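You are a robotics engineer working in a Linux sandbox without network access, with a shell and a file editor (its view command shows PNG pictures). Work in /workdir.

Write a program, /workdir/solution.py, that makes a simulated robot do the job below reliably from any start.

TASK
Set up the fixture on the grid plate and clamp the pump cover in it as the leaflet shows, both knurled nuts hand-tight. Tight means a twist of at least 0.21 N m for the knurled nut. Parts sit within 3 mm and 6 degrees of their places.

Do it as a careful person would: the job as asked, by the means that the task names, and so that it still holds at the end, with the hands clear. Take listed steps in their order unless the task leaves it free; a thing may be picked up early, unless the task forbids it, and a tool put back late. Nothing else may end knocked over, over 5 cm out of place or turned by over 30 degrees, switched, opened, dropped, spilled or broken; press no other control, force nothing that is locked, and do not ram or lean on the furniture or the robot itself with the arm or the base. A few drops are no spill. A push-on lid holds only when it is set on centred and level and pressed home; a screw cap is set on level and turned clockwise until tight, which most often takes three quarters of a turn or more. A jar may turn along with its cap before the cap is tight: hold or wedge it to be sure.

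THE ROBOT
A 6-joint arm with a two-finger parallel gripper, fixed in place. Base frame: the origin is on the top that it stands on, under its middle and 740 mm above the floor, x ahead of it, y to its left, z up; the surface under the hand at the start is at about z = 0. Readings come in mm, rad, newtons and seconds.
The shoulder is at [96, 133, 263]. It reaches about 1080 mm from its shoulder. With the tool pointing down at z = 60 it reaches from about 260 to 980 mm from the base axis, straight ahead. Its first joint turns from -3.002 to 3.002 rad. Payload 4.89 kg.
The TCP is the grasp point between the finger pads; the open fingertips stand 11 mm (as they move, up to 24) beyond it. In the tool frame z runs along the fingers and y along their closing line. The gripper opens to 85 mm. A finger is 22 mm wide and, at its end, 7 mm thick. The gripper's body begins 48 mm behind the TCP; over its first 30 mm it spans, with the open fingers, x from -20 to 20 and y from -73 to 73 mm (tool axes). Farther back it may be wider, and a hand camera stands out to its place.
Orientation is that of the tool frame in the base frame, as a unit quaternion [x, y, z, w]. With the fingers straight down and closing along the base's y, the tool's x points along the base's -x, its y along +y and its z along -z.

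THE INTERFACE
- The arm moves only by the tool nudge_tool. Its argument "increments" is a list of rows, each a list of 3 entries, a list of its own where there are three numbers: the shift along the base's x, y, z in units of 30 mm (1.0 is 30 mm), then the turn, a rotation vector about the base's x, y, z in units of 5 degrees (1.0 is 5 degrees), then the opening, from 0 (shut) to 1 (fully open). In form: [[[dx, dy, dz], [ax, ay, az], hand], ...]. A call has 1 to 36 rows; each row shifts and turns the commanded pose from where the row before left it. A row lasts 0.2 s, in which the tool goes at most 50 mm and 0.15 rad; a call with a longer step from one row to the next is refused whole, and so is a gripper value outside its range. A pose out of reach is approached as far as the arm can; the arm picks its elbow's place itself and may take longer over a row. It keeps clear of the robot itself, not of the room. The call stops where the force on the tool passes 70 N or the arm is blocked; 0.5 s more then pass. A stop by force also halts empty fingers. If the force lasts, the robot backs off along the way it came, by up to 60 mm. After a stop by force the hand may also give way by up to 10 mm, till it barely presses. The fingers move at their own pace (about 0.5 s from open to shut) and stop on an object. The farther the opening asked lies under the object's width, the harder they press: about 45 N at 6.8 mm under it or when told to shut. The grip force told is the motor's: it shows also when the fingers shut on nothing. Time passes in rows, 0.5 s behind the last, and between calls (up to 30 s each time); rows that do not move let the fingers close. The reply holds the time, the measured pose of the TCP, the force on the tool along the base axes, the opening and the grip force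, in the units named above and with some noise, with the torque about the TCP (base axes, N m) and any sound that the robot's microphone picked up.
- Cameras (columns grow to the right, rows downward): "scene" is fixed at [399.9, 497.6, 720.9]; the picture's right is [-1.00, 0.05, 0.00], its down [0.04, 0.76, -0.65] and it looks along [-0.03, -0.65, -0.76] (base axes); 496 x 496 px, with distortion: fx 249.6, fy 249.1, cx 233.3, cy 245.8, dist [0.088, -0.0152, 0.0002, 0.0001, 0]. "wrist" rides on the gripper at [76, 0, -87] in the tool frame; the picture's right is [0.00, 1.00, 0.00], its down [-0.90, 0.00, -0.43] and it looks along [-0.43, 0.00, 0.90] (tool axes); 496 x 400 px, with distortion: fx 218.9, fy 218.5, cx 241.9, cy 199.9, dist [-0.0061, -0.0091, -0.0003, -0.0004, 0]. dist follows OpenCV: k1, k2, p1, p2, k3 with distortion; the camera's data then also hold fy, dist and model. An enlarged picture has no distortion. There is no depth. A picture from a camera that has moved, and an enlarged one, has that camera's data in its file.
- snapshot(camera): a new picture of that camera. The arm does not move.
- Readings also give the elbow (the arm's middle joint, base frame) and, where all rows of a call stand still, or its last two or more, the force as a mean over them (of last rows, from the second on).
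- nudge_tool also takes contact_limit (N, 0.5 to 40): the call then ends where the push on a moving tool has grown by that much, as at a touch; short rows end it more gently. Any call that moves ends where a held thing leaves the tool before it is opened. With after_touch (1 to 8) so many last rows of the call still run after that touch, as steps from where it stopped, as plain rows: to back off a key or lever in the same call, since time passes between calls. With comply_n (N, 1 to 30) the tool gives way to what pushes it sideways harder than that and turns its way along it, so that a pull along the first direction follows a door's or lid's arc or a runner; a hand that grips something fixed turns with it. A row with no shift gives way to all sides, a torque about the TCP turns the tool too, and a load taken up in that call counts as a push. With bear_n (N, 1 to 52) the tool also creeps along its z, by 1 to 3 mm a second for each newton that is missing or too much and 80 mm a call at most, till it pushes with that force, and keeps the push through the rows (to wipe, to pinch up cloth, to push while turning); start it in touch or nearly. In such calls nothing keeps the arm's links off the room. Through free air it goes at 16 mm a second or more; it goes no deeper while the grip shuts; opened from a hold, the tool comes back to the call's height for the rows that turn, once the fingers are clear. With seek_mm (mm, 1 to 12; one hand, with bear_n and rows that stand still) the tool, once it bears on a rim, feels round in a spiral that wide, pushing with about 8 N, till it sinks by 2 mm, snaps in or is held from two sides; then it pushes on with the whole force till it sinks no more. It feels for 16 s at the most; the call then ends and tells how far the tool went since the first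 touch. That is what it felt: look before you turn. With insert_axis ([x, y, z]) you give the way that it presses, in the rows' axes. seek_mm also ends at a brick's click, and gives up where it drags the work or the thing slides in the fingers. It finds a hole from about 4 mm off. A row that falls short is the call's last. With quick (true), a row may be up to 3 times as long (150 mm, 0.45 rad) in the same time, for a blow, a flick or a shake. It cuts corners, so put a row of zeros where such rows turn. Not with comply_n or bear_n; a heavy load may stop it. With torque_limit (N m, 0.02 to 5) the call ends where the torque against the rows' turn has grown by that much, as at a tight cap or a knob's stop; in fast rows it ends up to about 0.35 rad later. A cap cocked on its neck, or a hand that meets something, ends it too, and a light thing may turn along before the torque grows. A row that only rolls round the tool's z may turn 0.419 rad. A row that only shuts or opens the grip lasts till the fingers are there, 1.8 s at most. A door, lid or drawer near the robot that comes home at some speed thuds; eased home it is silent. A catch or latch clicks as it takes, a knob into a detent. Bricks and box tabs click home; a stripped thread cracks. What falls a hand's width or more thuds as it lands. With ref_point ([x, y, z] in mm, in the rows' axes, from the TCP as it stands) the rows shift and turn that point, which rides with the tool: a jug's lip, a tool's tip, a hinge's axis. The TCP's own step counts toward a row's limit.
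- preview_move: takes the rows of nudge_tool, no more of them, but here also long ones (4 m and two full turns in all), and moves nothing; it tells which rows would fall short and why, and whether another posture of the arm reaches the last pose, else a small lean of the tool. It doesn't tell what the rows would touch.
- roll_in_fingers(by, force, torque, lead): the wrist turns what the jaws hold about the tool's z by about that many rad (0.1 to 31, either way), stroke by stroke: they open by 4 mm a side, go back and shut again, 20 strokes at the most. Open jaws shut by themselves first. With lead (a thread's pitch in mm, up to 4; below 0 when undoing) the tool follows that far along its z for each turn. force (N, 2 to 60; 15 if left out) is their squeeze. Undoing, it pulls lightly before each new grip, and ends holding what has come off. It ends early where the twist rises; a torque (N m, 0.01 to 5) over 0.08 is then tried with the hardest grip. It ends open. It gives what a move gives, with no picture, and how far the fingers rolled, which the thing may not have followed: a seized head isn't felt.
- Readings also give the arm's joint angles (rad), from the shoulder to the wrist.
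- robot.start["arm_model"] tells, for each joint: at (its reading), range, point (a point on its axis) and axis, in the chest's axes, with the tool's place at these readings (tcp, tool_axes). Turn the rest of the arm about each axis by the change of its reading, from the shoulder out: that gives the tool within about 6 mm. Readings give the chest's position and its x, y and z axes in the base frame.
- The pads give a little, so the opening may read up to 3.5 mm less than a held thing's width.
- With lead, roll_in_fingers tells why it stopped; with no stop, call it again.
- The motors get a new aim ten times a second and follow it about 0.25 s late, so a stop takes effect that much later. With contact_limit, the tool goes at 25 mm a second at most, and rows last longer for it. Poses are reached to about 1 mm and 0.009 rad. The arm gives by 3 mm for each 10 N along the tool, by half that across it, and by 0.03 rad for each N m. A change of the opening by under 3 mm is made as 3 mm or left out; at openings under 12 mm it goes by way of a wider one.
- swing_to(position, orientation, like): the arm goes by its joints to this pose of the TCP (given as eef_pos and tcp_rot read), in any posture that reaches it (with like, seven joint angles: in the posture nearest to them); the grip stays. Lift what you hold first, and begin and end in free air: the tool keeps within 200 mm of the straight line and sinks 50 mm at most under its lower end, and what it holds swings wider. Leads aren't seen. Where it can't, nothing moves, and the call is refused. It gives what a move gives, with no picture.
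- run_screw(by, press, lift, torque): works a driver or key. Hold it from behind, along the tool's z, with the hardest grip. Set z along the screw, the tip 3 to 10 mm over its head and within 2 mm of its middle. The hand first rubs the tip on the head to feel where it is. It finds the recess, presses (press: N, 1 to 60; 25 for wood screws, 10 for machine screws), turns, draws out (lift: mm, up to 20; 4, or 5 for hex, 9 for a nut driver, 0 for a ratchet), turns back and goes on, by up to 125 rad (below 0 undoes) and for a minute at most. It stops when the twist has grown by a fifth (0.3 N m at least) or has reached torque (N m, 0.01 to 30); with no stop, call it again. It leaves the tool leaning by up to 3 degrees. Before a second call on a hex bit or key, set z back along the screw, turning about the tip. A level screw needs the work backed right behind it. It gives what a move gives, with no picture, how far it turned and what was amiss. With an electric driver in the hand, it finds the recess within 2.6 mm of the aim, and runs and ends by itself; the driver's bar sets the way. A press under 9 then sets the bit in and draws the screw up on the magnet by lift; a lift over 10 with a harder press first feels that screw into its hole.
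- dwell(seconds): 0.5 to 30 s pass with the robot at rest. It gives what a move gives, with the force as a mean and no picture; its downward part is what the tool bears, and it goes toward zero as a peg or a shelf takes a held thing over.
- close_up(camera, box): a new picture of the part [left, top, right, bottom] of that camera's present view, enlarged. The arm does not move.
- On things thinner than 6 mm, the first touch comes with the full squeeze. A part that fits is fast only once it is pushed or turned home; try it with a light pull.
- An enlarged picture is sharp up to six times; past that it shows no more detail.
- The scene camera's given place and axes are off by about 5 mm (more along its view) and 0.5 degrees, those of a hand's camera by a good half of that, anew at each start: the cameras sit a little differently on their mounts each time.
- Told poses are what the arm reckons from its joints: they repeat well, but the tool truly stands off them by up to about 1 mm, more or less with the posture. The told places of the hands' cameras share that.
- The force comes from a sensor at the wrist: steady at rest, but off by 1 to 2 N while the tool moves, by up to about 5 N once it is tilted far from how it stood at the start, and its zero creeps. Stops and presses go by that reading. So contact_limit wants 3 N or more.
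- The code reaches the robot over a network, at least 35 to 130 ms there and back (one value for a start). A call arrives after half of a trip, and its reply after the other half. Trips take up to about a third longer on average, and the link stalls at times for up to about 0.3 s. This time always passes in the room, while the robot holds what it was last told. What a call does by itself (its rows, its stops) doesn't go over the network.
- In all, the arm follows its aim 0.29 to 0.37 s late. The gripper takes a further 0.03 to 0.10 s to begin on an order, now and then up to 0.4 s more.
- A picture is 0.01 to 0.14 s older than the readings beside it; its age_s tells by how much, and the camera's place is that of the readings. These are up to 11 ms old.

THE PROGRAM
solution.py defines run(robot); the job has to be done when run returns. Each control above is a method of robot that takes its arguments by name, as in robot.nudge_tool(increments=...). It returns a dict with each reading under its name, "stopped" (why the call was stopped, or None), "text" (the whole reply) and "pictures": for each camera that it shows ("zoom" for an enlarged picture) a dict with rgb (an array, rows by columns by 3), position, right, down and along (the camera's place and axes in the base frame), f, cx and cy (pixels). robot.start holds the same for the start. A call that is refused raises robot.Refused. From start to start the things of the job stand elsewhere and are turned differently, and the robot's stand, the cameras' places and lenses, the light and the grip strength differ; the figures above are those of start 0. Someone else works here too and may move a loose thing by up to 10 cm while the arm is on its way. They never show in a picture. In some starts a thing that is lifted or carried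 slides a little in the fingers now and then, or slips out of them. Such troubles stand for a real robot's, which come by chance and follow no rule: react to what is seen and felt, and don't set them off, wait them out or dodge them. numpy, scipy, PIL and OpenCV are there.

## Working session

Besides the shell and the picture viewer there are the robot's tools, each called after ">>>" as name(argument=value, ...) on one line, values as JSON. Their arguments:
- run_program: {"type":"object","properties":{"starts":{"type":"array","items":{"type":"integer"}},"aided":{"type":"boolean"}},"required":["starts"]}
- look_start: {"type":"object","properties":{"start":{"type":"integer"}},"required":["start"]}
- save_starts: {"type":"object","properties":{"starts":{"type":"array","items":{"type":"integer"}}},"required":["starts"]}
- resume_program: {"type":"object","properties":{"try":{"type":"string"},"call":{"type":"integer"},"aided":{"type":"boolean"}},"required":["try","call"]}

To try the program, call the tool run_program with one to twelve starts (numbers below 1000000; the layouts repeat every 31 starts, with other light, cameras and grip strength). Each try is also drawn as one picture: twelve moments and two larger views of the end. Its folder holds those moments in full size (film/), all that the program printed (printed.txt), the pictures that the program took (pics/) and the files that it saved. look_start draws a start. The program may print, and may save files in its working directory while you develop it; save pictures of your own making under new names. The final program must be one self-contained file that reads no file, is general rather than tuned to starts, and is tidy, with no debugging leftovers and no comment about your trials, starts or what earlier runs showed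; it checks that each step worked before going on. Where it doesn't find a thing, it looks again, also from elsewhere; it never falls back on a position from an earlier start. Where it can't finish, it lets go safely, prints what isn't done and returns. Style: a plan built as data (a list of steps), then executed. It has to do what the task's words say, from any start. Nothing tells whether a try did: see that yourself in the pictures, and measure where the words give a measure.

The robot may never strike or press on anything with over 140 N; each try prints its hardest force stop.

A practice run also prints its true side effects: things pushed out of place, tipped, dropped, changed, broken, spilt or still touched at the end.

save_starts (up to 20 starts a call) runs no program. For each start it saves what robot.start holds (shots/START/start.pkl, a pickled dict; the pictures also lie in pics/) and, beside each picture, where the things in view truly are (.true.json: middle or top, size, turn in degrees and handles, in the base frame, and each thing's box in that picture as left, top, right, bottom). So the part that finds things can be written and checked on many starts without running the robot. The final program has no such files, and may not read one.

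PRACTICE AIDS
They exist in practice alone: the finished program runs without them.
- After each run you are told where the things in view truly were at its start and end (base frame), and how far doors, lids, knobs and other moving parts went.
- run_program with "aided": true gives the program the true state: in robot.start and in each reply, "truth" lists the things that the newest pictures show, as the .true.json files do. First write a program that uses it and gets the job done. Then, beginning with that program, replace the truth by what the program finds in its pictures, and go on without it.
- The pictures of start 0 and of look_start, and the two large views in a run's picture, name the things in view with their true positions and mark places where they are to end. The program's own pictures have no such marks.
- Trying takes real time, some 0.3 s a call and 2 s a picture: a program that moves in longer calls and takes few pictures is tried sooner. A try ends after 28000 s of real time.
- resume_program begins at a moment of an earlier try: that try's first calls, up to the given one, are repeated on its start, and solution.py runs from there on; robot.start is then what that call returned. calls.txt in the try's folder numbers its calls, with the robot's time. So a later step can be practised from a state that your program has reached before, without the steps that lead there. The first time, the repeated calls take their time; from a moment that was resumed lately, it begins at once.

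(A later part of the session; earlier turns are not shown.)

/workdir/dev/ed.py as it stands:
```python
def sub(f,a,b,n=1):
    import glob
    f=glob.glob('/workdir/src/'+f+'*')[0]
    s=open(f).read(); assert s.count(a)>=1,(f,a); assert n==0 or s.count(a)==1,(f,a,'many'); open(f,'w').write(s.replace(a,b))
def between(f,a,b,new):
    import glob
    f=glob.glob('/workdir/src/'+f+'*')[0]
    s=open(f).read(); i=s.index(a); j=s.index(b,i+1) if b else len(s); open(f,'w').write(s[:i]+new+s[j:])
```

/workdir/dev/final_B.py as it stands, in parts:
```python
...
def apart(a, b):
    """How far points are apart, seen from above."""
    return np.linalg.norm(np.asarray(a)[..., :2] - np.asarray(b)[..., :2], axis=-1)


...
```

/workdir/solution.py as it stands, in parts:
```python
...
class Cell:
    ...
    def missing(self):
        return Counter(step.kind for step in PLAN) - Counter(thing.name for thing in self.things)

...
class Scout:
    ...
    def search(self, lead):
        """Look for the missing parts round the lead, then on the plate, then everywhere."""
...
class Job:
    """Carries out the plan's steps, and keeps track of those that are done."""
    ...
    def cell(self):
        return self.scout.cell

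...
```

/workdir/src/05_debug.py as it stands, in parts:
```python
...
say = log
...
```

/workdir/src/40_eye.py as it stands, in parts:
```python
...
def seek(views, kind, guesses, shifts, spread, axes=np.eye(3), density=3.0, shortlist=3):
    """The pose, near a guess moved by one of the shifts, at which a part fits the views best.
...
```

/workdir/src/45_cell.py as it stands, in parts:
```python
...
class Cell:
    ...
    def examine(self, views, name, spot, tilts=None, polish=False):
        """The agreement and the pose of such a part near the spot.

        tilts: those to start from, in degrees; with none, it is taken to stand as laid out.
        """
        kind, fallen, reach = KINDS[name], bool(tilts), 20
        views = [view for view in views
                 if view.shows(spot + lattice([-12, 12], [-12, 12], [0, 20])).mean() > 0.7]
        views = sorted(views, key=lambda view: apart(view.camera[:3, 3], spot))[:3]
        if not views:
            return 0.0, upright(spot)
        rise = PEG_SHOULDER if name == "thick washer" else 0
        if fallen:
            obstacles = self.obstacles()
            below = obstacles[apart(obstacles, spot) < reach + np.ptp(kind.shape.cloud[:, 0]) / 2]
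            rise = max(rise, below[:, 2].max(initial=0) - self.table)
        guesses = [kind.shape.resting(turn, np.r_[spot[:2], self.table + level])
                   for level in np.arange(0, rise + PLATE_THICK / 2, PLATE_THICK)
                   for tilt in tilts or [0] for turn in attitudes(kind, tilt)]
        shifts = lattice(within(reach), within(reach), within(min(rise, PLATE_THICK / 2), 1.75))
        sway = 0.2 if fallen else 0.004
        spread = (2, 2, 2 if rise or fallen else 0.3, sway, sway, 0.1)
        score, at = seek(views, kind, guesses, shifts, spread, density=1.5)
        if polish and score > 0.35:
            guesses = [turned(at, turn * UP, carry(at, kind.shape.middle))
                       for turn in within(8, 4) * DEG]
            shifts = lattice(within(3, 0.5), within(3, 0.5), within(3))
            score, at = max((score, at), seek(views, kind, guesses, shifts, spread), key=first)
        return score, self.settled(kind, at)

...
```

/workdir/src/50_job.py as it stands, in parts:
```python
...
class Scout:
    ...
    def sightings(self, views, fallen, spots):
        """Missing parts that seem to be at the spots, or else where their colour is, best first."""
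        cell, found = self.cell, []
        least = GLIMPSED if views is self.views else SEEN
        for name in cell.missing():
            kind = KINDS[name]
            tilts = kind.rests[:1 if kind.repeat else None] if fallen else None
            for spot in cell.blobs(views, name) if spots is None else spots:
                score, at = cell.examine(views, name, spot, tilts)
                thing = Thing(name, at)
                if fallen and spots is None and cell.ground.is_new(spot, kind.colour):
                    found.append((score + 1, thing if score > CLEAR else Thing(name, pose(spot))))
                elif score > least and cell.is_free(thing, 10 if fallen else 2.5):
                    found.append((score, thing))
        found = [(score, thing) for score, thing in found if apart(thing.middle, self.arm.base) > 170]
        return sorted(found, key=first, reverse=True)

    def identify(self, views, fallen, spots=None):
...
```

```bash
cd /workdir && cat > dev/e.py <<'EOF'
from ed import *
sub('45','''        score, at = seek(views, kind, guesses, shifts, spread, density=1.5)
''','''        score, at = seek(views, kind, guesses, shifts, spread, density=1.5,
                         shortlist=16 if polish else 3)
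''')
sub('50','''        found = [(score, thing) for score, thing in found if apart(thing.middle, self.arm.base) > 170]
        return sorted(found, key=first, reverse=True)
''','''        found.sort(key=first, reverse=True)
        return [entry for entry in found if apart(entry[1].middle, self.arm.base) > 170]
''')
EOF
cd dev && python3 e.py; cd ..; cat src/30_arm.py; cat final.sh build.sh
```

```text
# ---------------------------------------------------------------- the arm

FULL_OPENING = 85.0


def fingertip(opening):
    """How far the fingertips stand beyond the TCP: they move on an arc."""
    return np.sqrt(57.15 ** 2 - (opening / 2 - 4.9) ** 2) - 32.6


def hand_boxes(opening):
    """Boxes (low, high) in the tool's frame round the +y half of the hand, fingers first."""
    tip, y = fingertip(opening), opening / 2
    return np.array([[(-11, y, tip - 6), (11, y + 9, tip)],
                     [(-11, y, tip - 38), (11, y + 17, tip - 6)],
                     [(-20, y, tip - 72), (20, y + 32, tip - 38)],
                     [(-20, 0, -100), (20, 70, -45)],
                     [(-45, 0, -200), (45, 45, -70)],
                     [(40, 0, -122), (100, 18, -80)],
                     [(-66, 0, -122), (-38, 22, -72)]])


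def hand_corners(opening):
    """The corners of the hand's boxes, those of the fingertips first."""
    return np.concatenate([lattice(*box.T) * (1, side, 1)
                           for box in hand_boxes(opening) for side in (1, -1)])


def box_gap(points, boxes):
    """The least distance of the points from the boxes and their mirror images in y."""
    folded = np.c_[points[:, 0], np.abs(points[:, 1]), points[:, 2]][:, None]
    out = np.maximum(boxes[:, 0] - folded, folded - boxes[:, 1])
    gaps = np.linalg.norm(np.maximum(out, 0), axis=-1) + np.minimum(out.max(-1), 0)
    return gaps.min(initial=np.inf)


def rod_gap(points, start, end, radius):
    """The least distance of the points from a rod with round ends."""
    way = end - start
    along = np.clip((points - start) @ way / (way @ way), 0, 1)
    distances = np.linalg.norm(points - start - np.outer(along, way), axis=1)
    return distances.min(initial=np.inf) - radius


# pan and roll: the first and the last joint; rods: (start, end, radius) round the links.
Posture = namedtuple("Posture", "pan roll rods")


class Arm:
    """The robot's controls, and the geometry of its links."""

    def __init__(self, robot):
        self.robot, self.state = robot, robot.start
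        self.grip = self.state["opening"]
        model = robot.start["arm_model"]
        axes = np.array(robot.start["chest axes"])
        points = np.array(model["point"]) @ axes + robot.start["chest position"]
        tcp = np.array(model["tcp"]) @ axes + robot.start["chest position"]
        directions = np.array(model["axis"]) @ axes
        self.base = points[0]
        self.offsets = (points[[3, 5]] - self.base) @ directions[1]
        self.upper = np.linalg.norm(np.cross(points[3] - points[1], directions[1]))
        self.fore = np.linalg.norm(points[4] - points[3])
        self.reach = (tcp - points[5]) @ directions[6]
        self.wrist = abs((tcp - points[5]) @ directions[5])
        self.roll_limit = model["range"][6][1] - 0.05

    def ask(self, control, **arguments):
        try:
            return getattr(self.robot, control)(**arguments)
        except self.robot.Refused as refusal:
            raise Trouble(f"the robot refused: {refusal}") from refusal

    def call(self, control, **arguments):
        """Use a control that moves the arm, and keep the readings that it gives."""
        self.state = self.ask(control, **arguments)
        if DEBUG:
            s = self.state
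            log('     ', control.replace('nudge_tool', '>'), {k: v for k, v in arguments.items() if k != 'increments'} or '', s['time'], s['eef_pos'], s['contact_force'], s['opening'], (s['stopped'] or '').split(';')[0], [l for l in s['text'].split('\n') if not l.startswith(('time','eef','tcp','contact_f','ft_t','opening','finger_f','joint','elbow','chest','stopped'))] or '')
        return self.state

    @property
    def at(self):
        return pose(self.state["eef_pos"], Rotation.from_quat(self.state["tcp_rot"]).as_rotvec())

    @property
    def opening(self):
        return self.state["opening"]

    def posture(self, tool):
        """How the arm stands with the tool at that pose, or None if it can't."""
        knuckle = tool[:3, 3] - self.reach * tool[:3, 2]
        x, y, _ = knuckle - self.base
        if np.hypot(x, y) < self.offsets[1] + 60:
            return None
        pan = np.arctan2(y, x) - np.arcsin(self.offsets[1] / np.hypot(x, y))
        left = np.array([-np.sin(pan), np.cos(pan), 0])
        ahead = unit(np.cross(tool[:3, 2], left))
        wrist = knuckle - self.wrist * ahead
        fore_end = wrist - (self.offsets[1] - self.offsets[0]) * left
        shoulder = self.base + self.offsets[0] * left
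        span = np.linalg.norm(fore_end - shoulder)
        if not 170 < span < self.upper + self.fore - 8:
            return None
        along = (span ** 2 + self.upper ** 2 - self.fore ** 2) / (2 * span)
        way = (fore_end - shoulder) / span
        elbow = shoulder + along * way + np.sqrt(self.upper ** 2 - along ** 2) * np.cross(way, left)
        roll = np.arctan2(ahead @ tool[:3, 1], -ahead @ tool[:3, 0])
        out = wrist - fore_end
        rods = [(shoulder + out - 20 * left, shoulder + out + 20 * left, 70),
                (shoulder + out, elbow + out, 55),
                (elbow, fore_end, 44), (fore_end - 22 * left, wrist, 46),
                (wrist - 20 * ahead, knuckle, 46),
                (knuckle - 20 * tool[:3, 2], knuckle + 100 * tool[:3, 2], 46)]
        return Posture(pan, roll, rods) if abs(roll) < self.roll_limit else None

    def outward(self, tool):
        return unit((tool[:3, 3] - self.base) * (1, 1, 0))

    def has_play(self, tool):
        """Whether the arm can also back off and rise from that pose, and miss it a little."""
        outward = 7 * self.outward(tool)
        around = [shifted(tool @ pose((0, 0, -back), side * 0.08 * UP), side * outward)
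                  for back in (0, 50) for side in (1, -1)]
        return all(self.posture(other) for other in [tool, shifted(tool, 90 * UP), *around])

    def path(self, goal, start=None, stride=40.0):
        """Poses on the straight way to goal, turning the way round that the wrist allows."""
        start = self.at if start is None else start
        leans = [swing(-UP, tool[:3, 2]) for tool in (start, goal)]
        yaws = [yaw_of(pose(turn=-lean) @ tool) + np.pi
                for lean, tool in zip(leans, (start, goal))]
        turn, before, after = wrap(yaws[1] - yaws[0]), self.posture(start), self.posture(goal)
        if after is None:
            raise Trouble("a pose is out of the arm's reach")
        if before is not None:
            allowed = wrap(after.pan - before.pan) - (after.roll - before.roll)
            turn = allowed + wrap(turn - allowed)
        way = goal[:3, 3] - start[:3, 3]
        angle = np.hypot(turn, np.linalg.norm(leans[1] - leans[0]))
        count = int(np.ceil(max(np.linalg.norm(way) / stride, angle / 0.13, 1)))
        return [pose(start[:3, 3] + t * way, leans[0] + t * (leans[1] - leans[0]))
                @ hand_pose((0, 0, 0), yaws[0] + t * turn) for t in np.linspace(0, 1, count + 1)]

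    def _row(self, start, end, count=1):
        """A row that goes one of count equal steps from one pose to another."""
        shift, turn = end[:3, 3] - start[:3, 3], rotvec(end @ inverse(start))
        return [(shift / count / 30).tolist(), (turn / count / (5 * DEG)).tolist(),
                float(np.clip(self.grip / FULL_OPENING, 0, 1))]

    def allows(self, poses):
        """Whether the arm can go through the poses without meeting the robot or its cameras."""
        poses = poses[::1 + len(poses) // 35] + poses[-1:]
        rows = [self._row(a, b) for a, b in zip([self.at] + poses, poses)]
        return "fall short" not in self.ask("preview_move", increments=rows)["text"]

    def follow(self, poses, opening=None, **guard):
        """Go through the poses, a row for each. Tells whether it got there without a touch."""
        self.grip = self.grip if opening is None else opening
        rows = []
        for a, b in zip([self.at] + poses, poses):
            count = 1 + int(max(np.linalg.norm((b - a)[:3, 3]) / 48,
                                np.linalg.norm(rotvec(b @ inverse(a))) / 0.145))
            rows += count * [self._row(a, b, count)]
        for start in range(0, len(rows), 36):
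            self.call("nudge_tool", increments=rows[start:start + 36], **guard)
            stopped = self.state["stopped"]
            if stopped and not (guard and "as was asked" in stopped):
                raise Trouble(stopped)
            if stopped:
                return False
        if np.linalg.norm(self.at[:3, 3] - poses[-1][:3, 3]) > 8:
            raise Trouble("the arm fell short of its goal")
        return True

    def go(self, goal, opening=None, stride=40.0, **guard):
        """Go straight to goal. Tells whether it got there without a touch."""
        return self.follow(self.path(goal, stride=stride)[1:], opening, **guard)

    def aim(self, goal, tolerance):
        """A short, careful move, repeated while the joints' play leaves it off its goal."""
        for _ in range(3):
            off = np.linalg.norm((goal - self.at)[:3, 3] * (1, 1, 0.5))
            askew = np.linalg.norm(rotvec(inverse(goal) @ self.at))
            if max(off, 60 * askew) < tolerance or not self.go(goal, stride=5, contact_limit=8):
                break

    def still(self, rows=1, opening=None, **guard):
        """Rows that stand still, to work the fingers or to press."""
        self.grip = self.grip if opening is None else opening
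        return self.call("nudge_tool", increments=[self._row(self.at, self.at)] * rows, **guard)


#!/bin/sh
cd /workdir; python3 - <<'PY'
import glob,re,ast
s=''.join(open(f).read() for f in sorted(glob.glob('src/[0-9]*.py')) if '05_' not in f)
s=re.sub(r'^( *)if DEBUG:\n(\1 +.*\n)+','',s,flags=re.M)
s=re.sub(r'^ *if DEBUG: .*\n','',s,flags=re.M)
ast.parse(s); assert 'DEBUG' not in s
open('solution.py','w').write(s.rstrip()+'\n')
PY
#!/bin/sh
cd /workdir; cat src/[0-9]*.py > solution.py; python3 -c "import ast;ast.parse(open('solution.py').read())"
```

```bash
cd /workdir && sed -n 218,236p runs/054_start127/calls.txt | cut -c1-150; cat runs/054_start127/printed.txt | head -20; sh build.sh; cat >> solution.py <<'EOF'


_prep = Job.prepare
def _p(self):
    _prep(self)
    say('missing', list(self.cell.missing()))
    self.scout.search(np.array([790, -350, 60.]))
Job.prepare = _p
EOF
cat src/05_debug.py | head -40
```

```text
218 216.5 s close_up
219 218.6 s nudge_tool
220 219.9 s nudge_tool
221 220.0 s close_up
222 220.4 s preview_move
223 221.8 s nudge_tool
224 223.7 s nudge_tool
225 225.0 s nudge_tool
226 226.8 s nudge_tool
227 226.9 s preview_move
228 227.0 s preview_move
229 228.7 s nudge_tool
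230 228.8 s close_up
231 229.0 s preview_move
232 229.1 s preview_move
233 232.8 s nudge_tool
234 232.9 s close_up
235 234.0 s preview_move
236 234.1 s preview_move
locating pin: stopped in row 4: the held thing left the tool; the commanded pose is now the measured one
locating pin: stopped in row 7: the held thing left the tool; the commanded pose is now the measured one
locating pin: it was not found
locating pin: it was not found
locating pin: it was not found
locating pin: it was not found
locating pin: it was not found
locating pin: it was not found
locating pin: it was not found
locating pin: it was not found
Stopped: the locating pin gives too much trouble
Not done: fit the locating pin at (-40, -40)
Not done: press the pump cover at (0, 0)
Not done: fit the heel post at (-120, 0)
Not done: fit the heel post at (120, 0)
Not done: fit the clamp strap at (-86, 0)
Not done: fit the clamp strap at (86, 0)
Not done: fit the thick washer at (-80, 0)
Not done: fit the thick washer at (80, 0)
Not done: screw the knurled nut at (-80, 0)
DEBUG = True
import pickle as _pk
_count = [0]
def keep_view(view, reply):
    view.index = _count[0]; _count[0] += 1
    view.eye.truth = reply.get("truth")
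    _pk.dump(dict(pic=reply["pictures"]["zoom"], mount=view.eye.mount, tool=view.tool, opening=view.opening, truth=reply.get("truth"), corr=view.eye.correction, time=view.eye.arm.state["time"]), open("view%03d.pkl" % view.index, "wb"))
def log(*a):
    with open("log.txt", "a") as f:
        print(*[np.round(np.float64(x), 2).tolist() if isinstance(x, (np.ndarray, float, np.floating)) else x for x in a], file=f)
say = log
def pp(T):
    return np.r_[T[:3, 3], np.degrees(rotvec(T))].round(2).tolist()
def tell(eye, thing):
    c = [t for t in getattr(eye, 'truth', None) or [] if t['name'] == thing.name]
    if c:
        t = min(c, key=lambda t: np.linalg.norm(thing.middle - t['centre']))
        say('    truth', t['centre'], t['yaw'], t['tilt'], 'err', thing.middle - t['centre'], 'tilt', tilt_of(thing.at) / DEG)

def save_state(job, tag):
    c = job.cell
    import os, resource, time
    say('      mem', resource.getrusage(0).ru_maxrss // 1024, 'cpu', time.process_time())
    if not os.path.exists('ground.pkl'): _pk.dump(vars(c.ground), open('ground.pkl', 'wb'))
    _pk.dump(dict(arm={k: v for k, v in vars(job.arm).items() if k not in ('robot', 'state')},
                  eye={k: v for k, v in vars(job.scout.eye).items() if k != 'arm'},
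                  cell={k: v for k, v in vars(c).items() if k not in ('ground', 'things')},
                  things=[(t.name, t.at) for t in c.things],
                  done=[(PLAN.index(s), c.things.index(t)) for s, t in job.done.items()], lead=job.lead),
             open('state%s_%07.1f.pkl' % (tag, job.arm.state['time']), 'wb'))
```

>>> resume_program(try="054_start127", call=226)

```text
start 127: the program crashed; ended at 227 s after 0 calls; force stops 0; side effects: none; picture: runs/056_start127/film.png
truly, at the start (base frame, mm): rest pad middle [754.0, -247.0, 14.0], turned -153.0 degrees; rest pad middle [464.0, -203.0, 14.0], turned 124.0 degrees; locating pin middle [546.0, -255.0, 20.0], turned 87.0 degrees; locating pin middle [822.0, -420.0, 20.0], turned -103.0 degrees; heel post middle [813.0, -34.0, 26.0], turned -31.0 degrees; heel post middle [483.0, -304.0, 26.0], turned 126.0 degrees; datum ball middle [790.0, -222.0, 25.0], turned -52.0 degrees; pump cover middle [310.0, -7.0, 17.0], turned 127.0 degrees; clamp strap middle [420.0, 158.0, 6.0], turned -130.0 degrees; thick washer middle [753.0, -145.0, 17.0], turned 135.0 degrees; clamp strap middle [529.0, 130.0, 6.0], turned -135.0 degrees; thick washer middle [718.0, -110.0, 17.0], turned 135.0 degrees; knurled nut middle [590.0, -27.0, 9.0], turned 43.0 degrees; knurled nut middle [650.0, 64.0, 9.0], turned -41.0 degrees; leaflet middle [360.0, -376.0, 133.0], turned 139.0 degrees
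truly, at the end (base frame, mm): rest pad middle [565.0, -198.0, 22.0], turned 137.0 degrees; locating pin middle [509.0, -141.0, 28.0], turned 90.0 degrees; locating pin middle [762.0, -389.0, 32.0], turned -107.0 degrees; heel post middle [813.0, -34.0, 26.0], turned -31.0 degrees; heel post middle [483.0, -304.0, 26.0], turned 126.0 degrees; datum ball middle [790.0, -222.0, 25.0], turned -52.0 degrees; pump cover middle [310.0, -7.0, 17.0], turned 127.0 degrees; clamp strap middle [420.0, 158.0, 6.0], turned -130.0 degrees; thick washer middle [753.0, -145.0, 17.0], turned 135.0 degrees; clamp strap middle [529.0, 130.0, 6.0], turned -135.0 degrees; thick washer middle [718.0, -110.0, 17.0], turned 135.0 degrees; knurled nut middle [590.0, -27.0, 9.0], turned 43.0 degrees; knurled nut middle [650.0, 64.0, 9.0], turned -41.0 degrees; leaflet middle [360.0, -376.0, 133.0], turned 139.0 degrees
Traceback (most recent call last):
  File "solution.py", line 1981, in run
    job = Job(robot)
  File "solution.py", line 1663, in __init__
    self.scout = Scout(self.arm)
                 ~~~~~^^^^^^^^^^
  File "solution.py", line 1342, in __init__
    self.arm, self.eye, self.cell = arm, Eye(arm), None
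                                         ~~~^^^^^
  File "solution.py", line 845, in __init__
    picture = arm.robot.start["pictures"]["wrist"]
              ~~~~~~~~~~~~~~~~~~~~~~~~~~~^^^^^^^^^
KeyError: 'wrist'
```

```bash
cd /workdir && cat >> solution.py <<'EOF'
_run = run
def run(robot):
    robot.start["pictures"] = robot.snapshot(camera="wrist")["pictures"]
    _run(robot)
EOF
```

```text
(no output)
```

>>> resume_program(try="054_start127", call=226)

```text
start 127: the program ran to its end; ended at 1892 s after 1267 calls; force stops 0; side effects: none; picture: runs/057_start127/film.png
truly, at the start (base frame, mm): rest pad middle [754.0, -247.0, 14.0], turned -153.0 degrees; rest pad middle [464.0, -203.0, 14.0], turned 124.0 degrees; locating pin middle [546.0, -255.0, 20.0], turned 87.0 degrees; locating pin middle [822.0, -420.0, 20.0], turned -103.0 degrees; heel post middle [813.0, -34.0, 26.0], turned -31.0 degrees; heel post middle [483.0, -304.0, 26.0], turned 126.0 degrees; datum ball middle [790.0, -222.0, 25.0], turned -52.0 degrees; pump cover middle [310.0, -7.0, 17.0], turned 127.0 degrees; clamp strap middle [420.0, 158.0, 6.0], turned -130.0 degrees; thick washer middle [753.0, -145.0, 17.0], turned 135.0 degrees; clamp strap middle [529.0, 130.0, 6.0], turned -135.0 degrees; thick washer middle [718.0, -110.0, 17.0], turned 135.0 degrees; knurled nut middle [590.0, -27.0, 9.0], turned 43.0 degrees; knurled nut middle [650.0, 64.0, 9.0], turned -41.0 degrees; leaflet middle [360.0, -376.0, 133.0], turned 139.0 degrees
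truly, at the end (base frame, mm): rest pad middle [565.0, -85.0, 22.0], turned -141.0 degrees; locating pin middle [509.0, -141.0, 28.0], turned 90.0 degrees; locating pin middle [622.0, -141.0, 28.0], turned -161.0 degrees; heel post middle [481.0, -57.0, 34.0], turned 23.0 degrees; heel post middle [651.0, -226.0, 34.0], turned 154.0 degrees; datum ball middle [509.0, -28.0, 33.0], turned 112.0 degrees; pump cover middle [565.0, -141.0, 53.0], turned 135.0 degrees; clamp strap middle [505.0, -81.0, 56.0], turned 135.0 degrees; clamp strap middle [627.0, -203.0, 56.0], turned -45.0 degrees; thick washer middle [622.0, -198.0, 65.0], turned 116.0 degrees; knurled nut middle [622.0, -198.0, 77.0], turned 35.0 degrees; knurled nut middle [509.0, -85.0, 77.0], turned -60.0 degrees; leaflet middle [360.0, -376.0, 133.0], turned 139.0 degrees
heel post: it has slid too far in the fingers
datum ball: it has slid too far in the fingers
The fixture is set up and the cover is clamped.
```

```bash
cd /workdir && grep -v '^      ' runs/057_start127/log.txt | cut -c1-170 | head -70
```

```text
grid 0.82 [569.85, -141.71, 22.0, 0.0, 0.0, 135.0]
leaflet [425.85, -305.71, 0.0, 0.0, 0.0, 138.0] 1.0
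calibrated [565.27, -141.36, 21.56, 0.0, 0.0, 134.96] 0.89 [-0.95, 0.39, -8.03, 0.04, 0.27, -0.16]
label [0.55, 22.22]
sighting clamp strap 0.98 [528.04, 130.25, 5.56] 0.0 False
sighting knurled nut 0.97 [649.71, 64.29, 8.56] 0.0 False
sighting pump cover 0.96 [309.72, -6.07, 16.56] 0.0 False
sighting clamp strap 0.96 [419.55, 158.28, 5.56] 0.0 False
sighting thick washer 0.95 [716.31, -108.91, 16.56] 0.0 True
  inspect 19 [('pad', 0.39, 78), ('pad', 0.4, 180), ('pad', 0.59, 20), ('her', 0.89, 0)]
sighting thick washer 0.95 [752.38, -144.18, 16.56] 0.0 True
  inspect 21 [('all', 0.42, 0), ('her', 0.48, 102), ('pad', 0.62, 20), ('her', 0.91, 0)]
sighting knurled nut 0.93 [589.32, -25.98, 8.56] 0.0 False
sighting heel post 0.92 [482.86, -303.17, 25.06] 0.0 False
sighting heel post 0.89 [812.88, -34.12, 25.06] 0.0 False
sighting rest pad 0.65 [524.85, -417.53, 13.56] 0.0 True
  inspect 23 [('pad', 0.4, 109), ('all', 0.4, 15), ('pad', 0.46, 90), ('pad', 0.46, 90)]
sighting datum ball 0.64 [793.83, -223.49, 24.55] 0.0 True
  inspect 25 [('pad', 0.32, 58), ('pad', 0.49, 172), ('pad', 0.49, 7), ('all', 0.82, 0)]
sighting locating pin 0.51 [706.51, -88.65, 19.56] 0.0 True
  inspect 27 []
sighting rest pad 0.48 [739.94, -294.71, 13.56] 0.0 True
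sighting locating pin 0.46 [774.03, -302.27, 19.56] 0.0 True
sighting locating pin 0.45 [702.36, -373.37, 19.56] 0.0 True
sighting locating pin 0.45 [702.35, -373.39, 19.56] 0.0 True
sighting locating pin 0.4 [742.4, -333.67, 19.56] 0.0 True
sighting rest pad 0.39 [811.92, -383.11, 13.56] 0.0 True
sighting rest pad 0.48 [739.94, -294.71, 13.56] 0.0 True
sighting locating pin 0.46 [774.03, -302.27, 19.56] 0.0 True
sighting locating pin 0.45 [702.36, -373.37, 19.56] 0.0 True
sighting locating pin 0.45 [702.35, -373.39, 19.56] 0.0 True
sighting locating pin 0.4 [742.4, -333.67, 19.56] 0.0 True
sighting rest pad 0.39 [811.92, -383.11, 13.56] 0.0 True
sighting rest pad 0.48 [739.94, -294.71, 13.56] 0.0 True
  inspect 37 [('pad', 0.39, 133), ('pad', 0.42, 72), ('pad', 0.43, 34), ('pad', 0.46, 72)]
sighting locating pin 0.46 [774.03, -302.27, 19.56] 0.0 True
  inspect 39 [('pin', 0.33, 71), ('pin', 0.39, 104), ('pin', 0.4, 104), ('pin', 0.4, 104)]
sighting locating pin 0.45 [702.36, -373.37, 19.56] 0.0 True
  inspect 41 [('pin', 0.33, 141), ('pin', 0.34, 69), ('pin', 0.42, 102), ('pin', 0.42, 102)]
sighting locating pin 0.4 [742.4, -333.67, 19.56] 0.0 True
  inspect 43 [('pin', 0.32, 72), ('pin', 0.4, 103), ('pin', 0.4, 103), ('pin', 0.42, 102)]
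sighting rest pad 0.39 [811.92, -383.11, 13.56] 0.0 True
  inspect 45 [('pad', 0.36, 130), ('pad', 0.36, 34), ('pad', 0.42, 74), ('pad', 0.44, 72)]
sighting rest pad 1.0 [-134.98, -161.73, 27.56] 0.0 True
sighting locating pin 0.79 [508.8, -140.59, 28.45] 1.89 True
  inspect 47 [('pin', 0.84, 0)]
sighting rest pad 0.76 [546.46, -427.53, 9.56] 90.0 True
  inspect 49 [('pad', 0.43, 163), ('pad', 0.46, 93), ('pad', 0.46, 93), ('pad', 0.49, 108)]
sighting rest pad 0.57 [814.66, -375.49, 4.8] 75.4 True
  inspect 51 []
sighting locating pin 0.56 [698.16, -365.19, 14.49] 107.89 True
  inspect 53 [('pin', 0.34, 69), ('pin', 0.34, 96), ('pin', 0.43, 105), ('pin', 0.43, 105)]
sighting locating pin 0.52 [731.85, -329.33, 14.74] 96.72 True
sighting locating pin 0.52 [696.6, -384.84, 18.44] 90.41 True
sighting locating pin 0.49 [770.05, -292.96, 12.83] 98.68 True
sighting locating pin 0.52 [731.85, -329.33, 14.74] 96.72 True
sighting locating pin 0.52 [696.6, -384.84, 18.44] 90.41 True
sighting locating pin 0.49 [770.05, -292.96, 12.83] 98.68 True
sighting rest pad 1.0 [53.01, -203.19, 27.56] 0.0 True
  inspect 66 [('pad', 0.0, 140), ('pad', 0.0, 165), ('pad', 0.19, 61), ('pad', 0.2, 72)]
sighting rest pad 1.0 [220.04, -463.4, 27.56] 0.0 True
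  inspect 68 [('pad', 0.0, 90), ('pad', 0.0, 115), ('pad', 0.0, 140), ('pad', 0.0, 165)]
sighting locating pin 0.53 [732.04, -329.67, 16.29] 99.62 True
  inspect 70 [('pin', 0.33, 70), ('pin', 0.42, 106), ('pin', 0.42, 106), ('pin', 0.42, 106)]
sighting locating pin 0.52 [767.83, -294.14, 16.04] 100.95 True
  inspect 72 [('pin', 0.33, 71), ('pin', 0.4, 107), ('pin', 0.41, 107), ('pin', 0.41, 107)]
sighting rest pad 0.48 [140.11, -285.26, 5.9] 63.0 True
  inspect 74 []
sighting rest pad 1.21 [550.88, 508.99, 27.56] 0.0 True
  inspect 86 [('pad', 0.0, 90), ('pad', 0.0, 115), ('pad', 0.0, 140), ('pad', 0.0, 165)]
```

```bash
cd /workdir && grep -v '^      ' runs/057_start127/log.txt | cut -c1-150 | awk '/^missing/{f=1} f' | grep -v '^sighting' | head -32; sh final.sh; awk 'length>100' solution.py; wc -l solution.py; md5sum solution.py; python3 -m pyflakes solution.py 2>&1 | head; cp solution.py dev/final_C.py; rm -rf src_bak_0505; cp -r src src_bak_0505
```

```text
missing ['rest pad', 'locating pin']
  inspect 93 [('pin', 0.38, 69), ('pin', 0.42, 105), ('pin', 0.42, 105), ('pin', 0.42, 105)]
  inspect 95 []
  inspect 97 [('pin', 0.45, 10), ('pin', 0.45, 73), ('pin', 0.73, 90), ('pin', 0.73, 90)]
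  inspect 99 [('pad', 0.36, 37)]
  inspect 101 []
  inspect 105 [('pad', 0.34, 105), ('pad', 0.37, 71), ('pad', 0.52, 180), ('pad', 0.9, 0)]
  inspect 107 [('pad', 0.52, 47), ('pad', 0.53, 180), ('pad', 0.89, 1)]
===== rest pad (-40, 40, -14) 1098.9
===== rest pad (40, -40, -14) 1098.9
===== locating pin (40, 40, -14) 1098.9
===== locating pin (-40, -40, -14) 1098.9
grasp locating pin lean 0.0 tip [6.0, 0.0, 21.0] open 34.0 [565.27, -325.36, -0.44] 90.0
locate locating pin 109 0.73 [0.19, -0.32, 0.03]
locate locating pin 110 0.73 [-0.2, 0.21, -0.04]
  inspect 113 [('pin', 0.56, 78), ('pin', 0.74, 90), ('pin', 0.75, 90), ('pin', 0.75, 90)]
===== locating pin (-40, -40, -14) 1135.8
grasp locating pin lean 40.0 tip [0.89, 0.0, 18.95] open 34.0 [621.84, -141.39, 7.56] 0.0
locate locating pin 115 0.78 [0.2, -0.53, -0.06]
locate locating pin 116 0.69 [0.32, 0.1, 0.02]
in hand 117 0.74 was 0.69 [0.37, -0.02, 1.75] [0.07, -2.55, -0.08]
depth [0.1, -0.55, 1.78] end 4.01
locate locating pin 118 0.64 [0.44, -0.52, 0.34]
===== pump cover (0, 0, 14) 1164.2
grasp pump cover lean 15.0 tip [2.43, 9.06, 19.39] open 56.0 [525.27, 262.64, -0.44] 0.0
locate pump cover 119 0.9 [0.28, -0.68, -0.17]
locate pump cover 120 0.89 [-0.02, -0.3, 0.14]
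  inspect 123 [('ver', 0.93, 0)]
===== pump cover (0, 0, 14) 1205.1
grasp pump cover lean 0.0 tip [0.0, 0.0, 16.7] open 56.0 [565.27, -141.36, 35.56] 0.0
locate pump cover 125 0.89 [-0.4, -0.23, -0.18]
locate pump cover 126 0.86 [0.09, -0.06, -0.02]
1945 solution.py
7e0e20d849a8a9054c690bf7de381c9a  solution.py
python3.13: No module named pyflakes
```

>>> run_program(starts=[134,135,136,138,158,160,162,181,140,143])

```text
start 134: the program ran to its end; ended at 856 s after 480 calls; force stops 0; side effects: none; picture: runs/058_start134/film.png
truly, at the start (base frame, mm): rest pad middle [941.0, -461.0, 14.0], turned 96.0 degrees; locating pin middle [562.0, -324.0, 20.0], turned -5.0 degrees; locating pin middle [765.0, -274.0, 20.0], turned 173.0 degrees; heel post middle [816.0, -96.0, 26.0], turned -22.0 degrees; heel post middle [670.0, -420.0, 26.0], turned -163.0 degrees; datum ball middle [810.0, -257.0, 25.0], turned -99.0 degrees; pump cover middle [393.0, -70.0, 17.0], turned -29.0 degrees; clamp strap middle [606.0, 173.0, 6.0], turned -153.0 degrees; thick washer middle [788.0, -180.0, 17.0], turned 135.0 degrees; clamp strap middle [786.0, -13.0, 6.0], turned -156.0 degrees; thick washer middle [753.0, -145.0, 17.0], turned 135.0 degrees; knurled nut middle [511.0, -277.0, 9.0], turned -164.0 degrees; knurled nut middle [342.0, 58.0, 9.0], turned -65.0 degrees
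truly, at the end (base frame, mm): rest pad middle [601.0, -120.0, 22.0], turned 116.0 degrees; locating pin middle [544.0, -177.0, 28.0], turned 9.0 degrees; locating pin middle [657.0, -177.0, 28.0], turned 143.0 degrees; heel post middle [516.0, -92.0, 34.0], turned 21.0 degrees; heel post middle [686.0, -262.0, 34.0], turned 153.0 degrees; datum ball middle [544.0, -64.0, 33.0], turned -33.0 degrees; pump cover middle [600.0, -176.0, 53.0], turned -45.0 degrees; clamp strap middle [541.0, -116.0, 56.0], turned 135.0 degrees; clamp strap middle [661.0, -237.0, 56.0], turned -45.0 degrees; thick washer middle [657.0, -233.0, 65.0], turned 126.0 degrees; knurled nut middle [658.0, -233.0, 77.0], turned -168.0 degrees; knurled nut middle [544.0, -120.0, 77.0], turned -95.0 degrees; leaflet middle [388.0, -397.0, 133.0], turned 129.0 degrees
The fixture is set up and the cover is clamped.

start 135: the program ran to its end; ended at 1053 s after 608 calls; force stops 0; side effects: none; picture: runs/058_start135/film.png
truly, at the start (base frame, mm): rest pad middle [863.0, -194.0, 14.0], turned -71.0 degrees; rest pad middle [692.0, -283.0, 14.0], turned -46.0 degrees; locating pin middle [579.0, -249.0, 10.0], turned 148.0 degrees; locating pin middle [680.0, -17.0, 20.0], turned -105.0 degrees; heel post middle [974.0, -82.0, 26.0], turned -28.0 degrees; heel post middle [683.0, -394.0, 26.0], turned -67.0 degrees; datum ball middle [770.0, 87.0, 25.0], turned 38.0 degrees; pump cover middle [292.0, -6.0, 17.0], turned 124.0 degrees; clamp strap middle [602.0, 113.0, 6.0], turned 46.0 degrees; clamp strap middle [534.0, 156.0, 6.0], turned 19.0 degrees; knurled nut middle [828.0, -138.0, 9.0], turned -149.0 degrees; knurled nut middle [500.0, -186.0,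 9.0], turned 156.0 degrees; leaflet middle [435.0, -362.0, 133.0], turned 129.0 degrees
truly, at the end (base frame, mm): rest pad middle [601.0, -50.0, 22.0], turned -94.0 degrees; locating pin middle [658.0, -106.0, 28.0], turned -119.0 degrees; locating pin middle [545.0, -106.0, 28.0], turned -118.0 degrees; heel post middle [516.0, -21.0, 34.0], turned -73.0 degrees; heel post middle [686.0, -191.0, 34.0], turned -43.0 degrees; datum ball middle [544.0, 7.0, 33.0], turned 93.0 degrees; pump cover middle [601.0, -107.0, 53.0], turned 135.0 degrees; clamp strap middle [662.0, -167.0, 56.0], turned -45.0 degrees; clamp strap middle [540.0, -45.0, 56.0], turned 135.0 degrees; thick washer middle [657.0, -162.0, 65.0], turned 127.0 degrees; knurled nut middle [658.0, -163.0, 77.0], turned -165.0 degrees; knurled nut middle [544.0, -50.0, 77.0], turned 164.0 degrees; leaflet middle [435.0, -362.0, 133.0], turned 129.0 degrees
The fixture is set up and the cover is clamped.

start 136: the program ran to its end; ended at 831 s after 466 calls; force stops 0; side effects: none; picture: runs/058_start136/film.png
truly, at the start (base frame, mm): rest pad middle [731.0, -433.0, 14.0], turned 56.0 degrees; rest pad middle [755.0, -179.0, 14.0], turned -178.0 degrees; locating pin middle [441.0, -138.0, 20.0], turned 165.0 degrees; locating pin middle [604.0, -80.0, 20.0], turned 123.0 degrees; heel post middle [743.0, -326.0, 26.0], turned -63.0 degrees; heel post middle [978.0, -266.0, 26.0], turned 150.0 degrees; datum ball middle [652.0, -415.0, 25.0], turned -60.0 degrees; pump cover middle [241.0, -323.0, 17.0], turned -128.0 degrees; clamp strap middle [444.0, -43.0, 6.0], turned 97.0 degrees; thick washer middle [685.0, -170.0, 17.0], turned -176.0 degrees; clamp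 strap middle [263.0, -179.0, 6.0], turned -61.0 degrees; thick washer middle [635.0, -170.0, 17.0], turned 180.0 degrees; knurled nut middle [567.0, -431.0, 9.0], turned -120.0 degrees; knurled nut middle [440.0, -439.0, 9.0], turned -107.0 degrees
truly, at the end (base frame, mm): locating pin middle [510.0, -340.0, 28.0], turned 177.0 degrees; locating pin middle [590.0, -260.0, 28.0], turned 152.0 degrees; heel post middle [430.0, -300.0, 34.0], turned -176.0 degrees; datum ball middle [430.0, -260.0, 33.0], turned -87.0 degrees; pump cover middle [549.0, -300.0, 53.0], turned 0.0 degrees; clamp strap middle [636.0, -300.0, 56.0], turned 0.0 degrees; clamp strap middle [465.0, -301.0, 56.0], turned -180.0 degrees; thick washer middle [630.0, -300.0, 65.0], turned 176.0 degrees; knurled nut middle [630.0, -300.0, 77.0], turned -128.0 degrees; knurled nut middle [470.0, -300.0, 77.0], turned -94.0 degrees; leaflet middle [544.0, -590.0, 133.0], turned 179.0 degrees
rest pad: it is not where it was last seen
The fixture is set up and the cover is clamped.

start 138: the program ran to its end; ended at 856 s after 480 calls; force stops 0; side effects: none; picture: runs/058_start138/film.png
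truly, at the start (base frame, mm): rest pad middle [610.0, -349.0, 14.0], turned -20.0 degrees; rest pad middle [845.0, -94.0, 14.0], turned 51.0 degrees; heel post middle [873.0, -119.0, 26.0], turned -50.0 degrees; heel post middle [665.0, -522.0, 26.0], turned 67.0 degrees; datum ball middle [657.0, -97.0, 25.0], turned 126.0 degrees; pump cover middle [363.0, -38.0, 17.0], turned 135.0 degrees; clamp strap middle [659.0, 112.0, 6.0], turned -144.0 degrees; thick washer middle [789.0, -180.0, 17.0], turned 132.0 degrees; clamp strap middle [402.0, 100.0, 6.0], turned 71.0 degrees; thick washer middle [753.0, -146.0, 17.0], turned 140.0 degrees; knurled nut middle [745.0, -42.0, 9.0], turned 146.0 degrees; knurled nut middle [523.0, 43.0, 9.0], turned -2.0 degrees; leaflet middle [339.0, -330.0, 133.0], turned 139.0 degrees
truly, at the end (base frame, mm): rest pad middle [601.0, -120.0, 22.0], turned 43.0 degrees; locating pin middle [657.0, -177.0, 28.0], turned 104.0 degrees; locating pin middle [544.0, -177.0, 28.0], turned 167.0 degrees; heel post middle [686.0, -261.0, 34.0], turned -11.0 degrees; heel post middle [516.0, -92.0, 34.0], turned 41.0 degrees; datum ball middle [544.0, -64.0, 33.0], turned 153.0 degrees; pump cover middle [600.0, -177.0, 53.0], turned 135.0 degrees; clamp strap middle [662.0, -237.0, 56.0], turned -45.0 degrees; clamp strap middle [540.0, -116.0, 56.0], turned 135.0 degrees; thick washer middle [657.0, -233.0, 65.0], turned 132.0 degrees; knurled nut middle [658.0, -233.0, 77.0], turned 121.0 degrees; knurled nut middle [544.0, -120.0, 77.0], turned -47.0 degrees; leaflet middle [339.0, -330.0, 133.0], turned 139.0 degrees
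The fixture is set up and the cover is clamped.

start 158: the program ran to its end; ended at 988 s after 618 calls; force stops 0; side effects: none; picture: runs/058_start158/film.png
truly, at the start (base frame, mm): rest pad middle [754.0, -247.0, 14.0], turned -153.0 degrees; rest pad middle [464.0, -203.0, 14.0], turned 124.0 degrees; locating pin middle [546.0, -255.0, 20.0], turned 87.0 degrees; locating pin middle [822.0, -420.0, 20.0], turned -103.0 degrees; heel post middle [813.0, -34.0, 26.0], turned -31.0 degrees; heel post middle [483.0, -304.0, 26.0], turned 126.0 degrees; datum ball middle [790.0, -222.0, 25.0], turned -52.0 degrees; pump cover middle [310.0, -7.0, 17.0], turned 127.0 degrees; clamp strap middle [420.0, 158.0, 6.0], turned -130.0 degrees; clamp strap middle [529.0, 130.0, 6.0], turned -135.0 degrees; knurled nut middle [590.0, -27.0, 9.0], turned 43.0 degrees; knurled nut middle [650.0, 64.0, 9.0], turned -41.0 degrees; leaflet middle [360.0, -376.0, 133.0], turned 139.0 degrees
truly, at the end (base frame, mm): rest pad middle [566.0, -85.0, 22.0], turned 13.0 degrees; locating pin middle [509.0, -141.0, 28.0], turned 101.0 degrees; locating pin middle [622.0, -141.0, 28.0], turned -124.0 degrees; heel post middle [651.0, -226.0, 34.0], turned -4.0 degrees; heel post middle [481.0, -56.0, 34.0], turned 154.0 degrees; datum ball middle [509.0, -28.0, 33.0], turned -139.0 degrees; pump cover middle [565.0, -141.0, 53.0], turned 134.0 degrees; clamp strap middle [505.0, -80.0, 56.0], turned 135.0 degrees; clamp strap middle [627.0, -202.0, 56.0], turned -45.0 degrees; thick washer middle [622.0, -198.0, 65.0], turned 131.0 degrees; knurled nut middle [622.0, -198.0, 77.0], turned 20.0 degrees; knurled nut middle [509.0, -85.0, 77.0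], turned -61.0 degrees; leaflet middle [360.0, -376.0, 133.0], turned 139.0 degrees
rest pad: stopped in row 5: the held thing left the tool; the commanded pose is now the measured one
heel post: stopped in row 9: the held thing left the tool; the commanded pose is now the measured one
The fixture is set up and the cover is clamped.

start 160: the program ran to its end; ended at 865 s after 508 calls; force stops 0; side effects: none; picture: runs/058_start160/film.png
truly, at the start (base frame, mm): rest pad middle [533.0, -221.0, 14.0], turned 22.0 degrees; rest pad middle [806.0, -15.0, 14.0], turned 6.0 degrees; locating pin middle [667.0, 92.0, 20.0], turned 13.0 degrees; locating pin middle [657.0, -298.0, 20.0], turned 139.0 degrees; heel post middle [821.0, -200.0, 26.0], turned 173.0 degrees; heel post middle [789.0, -243.0, 26.0], turned 34.0 degrees; datum ball middle [578.0, -352.0, 25.0], turned -26.0 degrees; pump cover middle [343.0, 84.0, 17.0], turned 43.0 degrees; clamp strap middle [448.0, 110.0, 6.0], turned 134.0 degrees; thick washer middle [788.0, -110.0, 17.0], turned 135.0 degrees; clamp strap middle [524.0, 162.0, 6.0], turned -4.0 degrees; thick washer middle [752.0, -73.0, 17.0], turned 127.0 degrees; knurled nut middle [710.0, 149.0, 9.0], turned -57.0 degrees; knurled nut middle [867.0, -62.0, 9.0], turned -139.0 degrees; leaflet middle [314.0, -226.0, 133.0], turned 131.0 degrees
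truly, at the end (base frame, mm): rest pad middle [601.0, -49.0, 22.0], turned 2.0 degrees; locating pin middle [658.0, -106.0, 28.0], turned 10.0 degrees; locating pin middle [545.0, -106.0, 28.0], turned 146.0 degrees; heel post middle [516.0, -21.0, 34.0], turned 176.0 degrees; heel post middle [686.0, -191.0, 34.0], turned 42.0 degrees; datum ball middle [544.0, 7.0, 33.0], turned 33.0 degrees; pump cover middle [602.0, -106.0, 53.0], turned -45.0 degrees; clamp strap middle [662.0, -166.0, 56.0], turned -45.0 degrees; clamp strap middle [540.0, -46.0, 56.0], turned 135.0 degrees; thick washer middle [657.0, -162.0, 65.0], turned 114.0 degrees; knurled nut middle [544.0, -50.0, 77.0], turned -118.0 degrees; knurled nut middle [658.0, -163.0, 77.0], turned -135.0 degrees; leaflet middle [314.0, -226.0, 133.0], turned 131.0 degrees
knurled nut: stopped in row 5: the held thing left the tool; the commanded pose is now the measured one
The fixture is set up and the cover is clamped.

start 162: the program ran to its end; ended at 925 s after 506 calls; force stops 0; side effects: none; picture: runs/058_start162/film.png
truly, at the start (base frame, mm): rest pad middle [840.0, -254.0, 14.0], turned 22.0 degrees; rest pad middle [875.0, -125.0, 14.0], turned 64.0 degrees; locating pin middle [759.0, -450.0, 20.0], turned 97.0 degrees; locating pin middle [645.0, -299.0, 20.0], turned 43.0 degrees; heel post middle [701.0, -358.0, 26.0], turned 164.0 degrees; heel post middle [688.0, -12.0, 26.0], turned 154.0 degrees; datum ball middle [918.0, -468.0, 25.0], turned 66.0 degrees; pump cover middle [390.0, 59.0, 17.0], turned 62.0 degrees; clamp strap middle [625.0, 81.0, 6.0], turned -49.0 degrees; thick washer middle [824.0, -145.0, 17.0], turned 135.0 degrees; clamp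 strap middle [502.0, 178.0, 6.0], turned 85.0 degrees; thick washer middle [788.0, -110.0, 17.0], turned 135.0 degrees; knurled nut middle [855.0, 48.0, 9.0], turned -57.0 degrees; knurled nut middle [848.0, -182.0, 9.0], turned 52.0 degrees
truly, at the end (base frame, mm): rest pad middle [636.0, -85.0, 22.0], turned 61.0 degrees; locating pin middle [580.0, -141.0, 28.0], turned 73.0 degrees; locating pin middle [693.0, -141.0, 28.0], turned 108.0 degrees; heel post middle [721.0, -226.0, 34.0], turned -151.0 degrees; heel post middle [551.0, -56.0, 34.0], turned -174.0 degrees; datum ball middle [580.0, -28.0, 33.0], turned -17.0 degrees; pump cover middle [637.0, -142.0, 53.0], turned 135.0 degrees; clamp strap middle [697.0, -202.0, 56.0], turned -45.0 degrees; clamp strap middle [575.0, -80.0, 56.0], turned 135.0 degrees; thick washer middle [692.0, -198.0, 65.0], turned 131.0 degrees; knurled nut middle [580.0, -85.0, 77.0], turned -66.0 degrees; knurled nut middle [693.0, -198.0, 77.0], turned 40.0 degrees; leaflet middle [393.0, -316.0, 133.0], turned 146.0 degrees
locating pin: stopped in row 6: the held thing left the tool; the commanded pose is now the measured one
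The fixture is set up and the cover is clamped.

start 181: the program ran to its end; ended at 1103 s after 801 calls; force stops 0; side effects: none; picture: runs/058_start181/film.png
truly, at the start (base frame, mm): rest pad middle [773.0, -488.0, 14.0], turned 134.0 degrees; rest pad middle [858.0, -197.0, 14.0], turned 162.0 degrees; locating pin middle [748.0, -128.0, 20.0], turned 86.0 degrees; locating pin middle [556.0, -262.0, 20.0], turned 110.0 degrees; heel post middle [712.0, -262.0, 10.0], turned -119.0 degrees; heel post middle [762.0, -233.0, 10.0], turned 54.0 degrees; datum ball middle [696.0, -303.0, 25.0], turned -142.0 degrees; pump cover middle [315.0, 31.0, 17.0], turned 114.0 degrees; clamp strap middle [544.0, 128.0, 6.0], turned 65.0 degrees; thick washer middle [788.0, -110.0, 17.0], turned 135.0 degrees; clamp strap middle [721.0, 69.0, 6.0], turned 44.0 degrees; thick washer middle [753.0, -74.0, 17.0], turned 135.0 degrees; knurled nut middle [706.0, -39.0, 9.0], turned 81.0 degrees; knurled nut middle [397.0, 115.0, 9.0], turned 80.0 degrees; leaflet middle [441.0, -353.0, 133.0], turned 139.0 degrees
truly, at the end (base frame, mm): rest pad middle [601.0, -50.0, 22.0], turned 18.0 degrees; locating pin middle [658.0, -106.0, 28.0], turned 93.0 degrees; locating pin middle [544.0, -106.0, 28.0], turned 159.0 degrees; heel post middle [516.0, -21.0, 34.0], turned -116.0 degrees; heel post middle [686.0, -191.0, 34.0], turned -41.0 degrees; datum ball middle [544.0, 7.0, 33.0], turned -43.0 degrees; pump cover middle [601.0, -106.0, 53.0], turned 134.0 degrees; clamp strap middle [541.0, -45.0, 56.0], turned 135.0 degrees; clamp strap middle [662.0, -167.0, 56.0], turned -45.0 degrees; thick washer middle [657.0, -163.0, 65.0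], turned 121.0 degrees; knurled nut middle [658.0, -163.0, 77.0], turned 62.0 degrees; knurled nut middle [544.0, -50.0, 77.0], turned 74.0 degrees; leaflet middle [441.0, -353.0, 133.0], turned 139.0 degrees
rest pad: stopped in row 8: the held thing left the tool; the commanded pose is now the measured one
rest pad: there was no way to take hold of it
heel post: stopped in row 3: the held thing left the tool; the commanded pose is now the measured one
The fixture is set up and the cover is clamped.

start 140: the program ran to its end; ended at 914 s after 839 calls; force stops 0; side effects: none; picture: runs/058_start140/film.png
truly, at the start (base frame, mm): rest pad middle [339.0, -830.0, 14.0], turned -74.0 degrees; rest pad middle [198.0, -667.0, 14.0], turned -29.0 degrees; locating pin middle [298.0, -756.0, 20.0], turned 34.0 degrees; locating pin middle [380.0, -617.0, 20.0], turned 57.0 degrees; heel post middle [381.0, -905.0, 26.0], turned -57.0 degrees; heel post middle [324.0, -676.0, 26.0], turned -39.0 degrees; datum ball middle [142.0, -618.0, 25.0], turned -111.0 degrees; pump cover middle [-66.0, -338.0, 17.0], turned -44.0 degrees; clamp strap middle [207.0, -307.0, 6.0], turned 48.0 degrees; thick washer middle [435.0, -534.0, 17.0], turned 135.0 degrees; clamp strap middle [284.0, -173.0, 6.0], turned -21.0 degrees; thick washer middle [400.0, -499.0, 17.0], turned 135.0 degrees; knurled nut middle [501.0, -397.0, 9.0], turned 78.0 degrees; knurled nut middle [322.0, -427.0, 9.0], turned 156.0 degrees; leaflet middle [85.0, -782.0, 133.0], turned 132.0 degrees
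truly, at the end (base frame, mm): locating pin middle [304.0, -530.0, 28.0], turned 82.0 degrees; locating pin middle [191.0, -530.0, 28.0], turned 35.0 degrees; heel post middle [163.0, -445.0, 34.0], turned -53.0 degrees; datum ball middle [191.0, -417.0, 33.0], turned -136.0 degrees; pump cover middle [248.0, -530.0, 53.0], turned -45.0 degrees; clamp strap middle [308.0, -592.0, 56.0], turned -45.0 degrees; clamp strap middle [186.0, -470.0, 56.0], turned 135.0 degrees; thick washer middle [303.0, -587.0, 65.0], turned 160.0 degrees; knurled nut middle [191.0, -474.0, 77.0], turned 51.0 degrees; knurled nut middle [304.0, -587.0, 77.0], turned 137.0 degrees; leaflet middle [85.0, -782.0, 133.0], turned 132.0 degrees
pump cover: it is not where it was last seen
The fixture is set up and the cover is clamped.

start 143: the program ran to its end; ended at 1031 s after 601 calls; force stops 0; side effects: none; picture: runs/058_start143/film.png
truly, at the start (base frame, mm): rest pad middle [817.0, -250.0, 14.0], turned -164.0 degrees; rest pad middle [954.0, -387.0, 14.0], turned 62.0 degrees; locating pin middle [1006.0, -320.0, 20.0], turned -47.0 degrees; locating pin middle [798.0, -470.0, 20.0], turned -49.0 degrees; heel post middle [658.0, -327.0, 26.0], turned -52.0 degrees; heel post middle [741.0, -511.0, 26.0], turned 119.0 degrees; datum ball middle [737.0, -32.0, 25.0], turned 97.0 degrees; pump cover middle [434.0, -28.0, 17.0], turned -72.0 degrees; clamp strap middle [460.0, 103.0, 6.0], turned 130.0 degrees; thick washer middle [824.0, -145.0, 17.0], turned 135.0 degrees; clamp strap middle [563.0, 89.0, 6.0], turned -42.0 degrees; thick washer middle [788.0, -110.0, 17.0], turned 135.0 degrees; knurled nut middle [691.0, 38.0, 9.0], turned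 129.0 degrees; knurled nut middle [561.0, 174.0, 9.0], turned -145.0 degrees; leaflet middle [382.0, -306.0, 133.0], turned 133.0 degrees
truly, at the end (base frame, mm): rest pad middle [636.0, -85.0, 22.0], turned 71.0 degrees; locating pin middle [580.0, -141.0, 28.0], turned -97.0 degrees; locating pin middle [693.0, -141.0, 28.0], turned 130.0 degrees; heel post middle [721.0, -226.0, 34.0], turned -96.0 degrees; heel post middle [551.0, -56.0, 34.0], turned -174.0 degrees; datum ball middle [580.0, -28.0, 33.0], turned 166.0 degrees; pump cover middle [637.0, -141.0, 53.0], turned -45.0 degrees; clamp strap middle [697.0, -202.0, 56.0], turned -45.0 degrees; clamp strap middle [576.0, -81.0, 56.0], turned 135.0 degrees; thick washer middle [693.0, -197.0, 65.0], turned 131.0 degrees; knurled nut middle [580.0, -85.0, 77.0], turned 111.0 degrees; knurled nut middle [693.0, -198.0, 77.0], turned 178.0 degrees; leaflet middle [382.0, -306.0, 133.0], turned 133.0 degrees
locating pin: stopped in row 6: the held thing left the tool; the commanded pose is now the measured one
clamp strap: it is not where it was last seen
knurled nut: stopped in row 2: the held thing left the tool; the commanded pose is now the measured one
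The fixture is set up and the cover is clamped.
```

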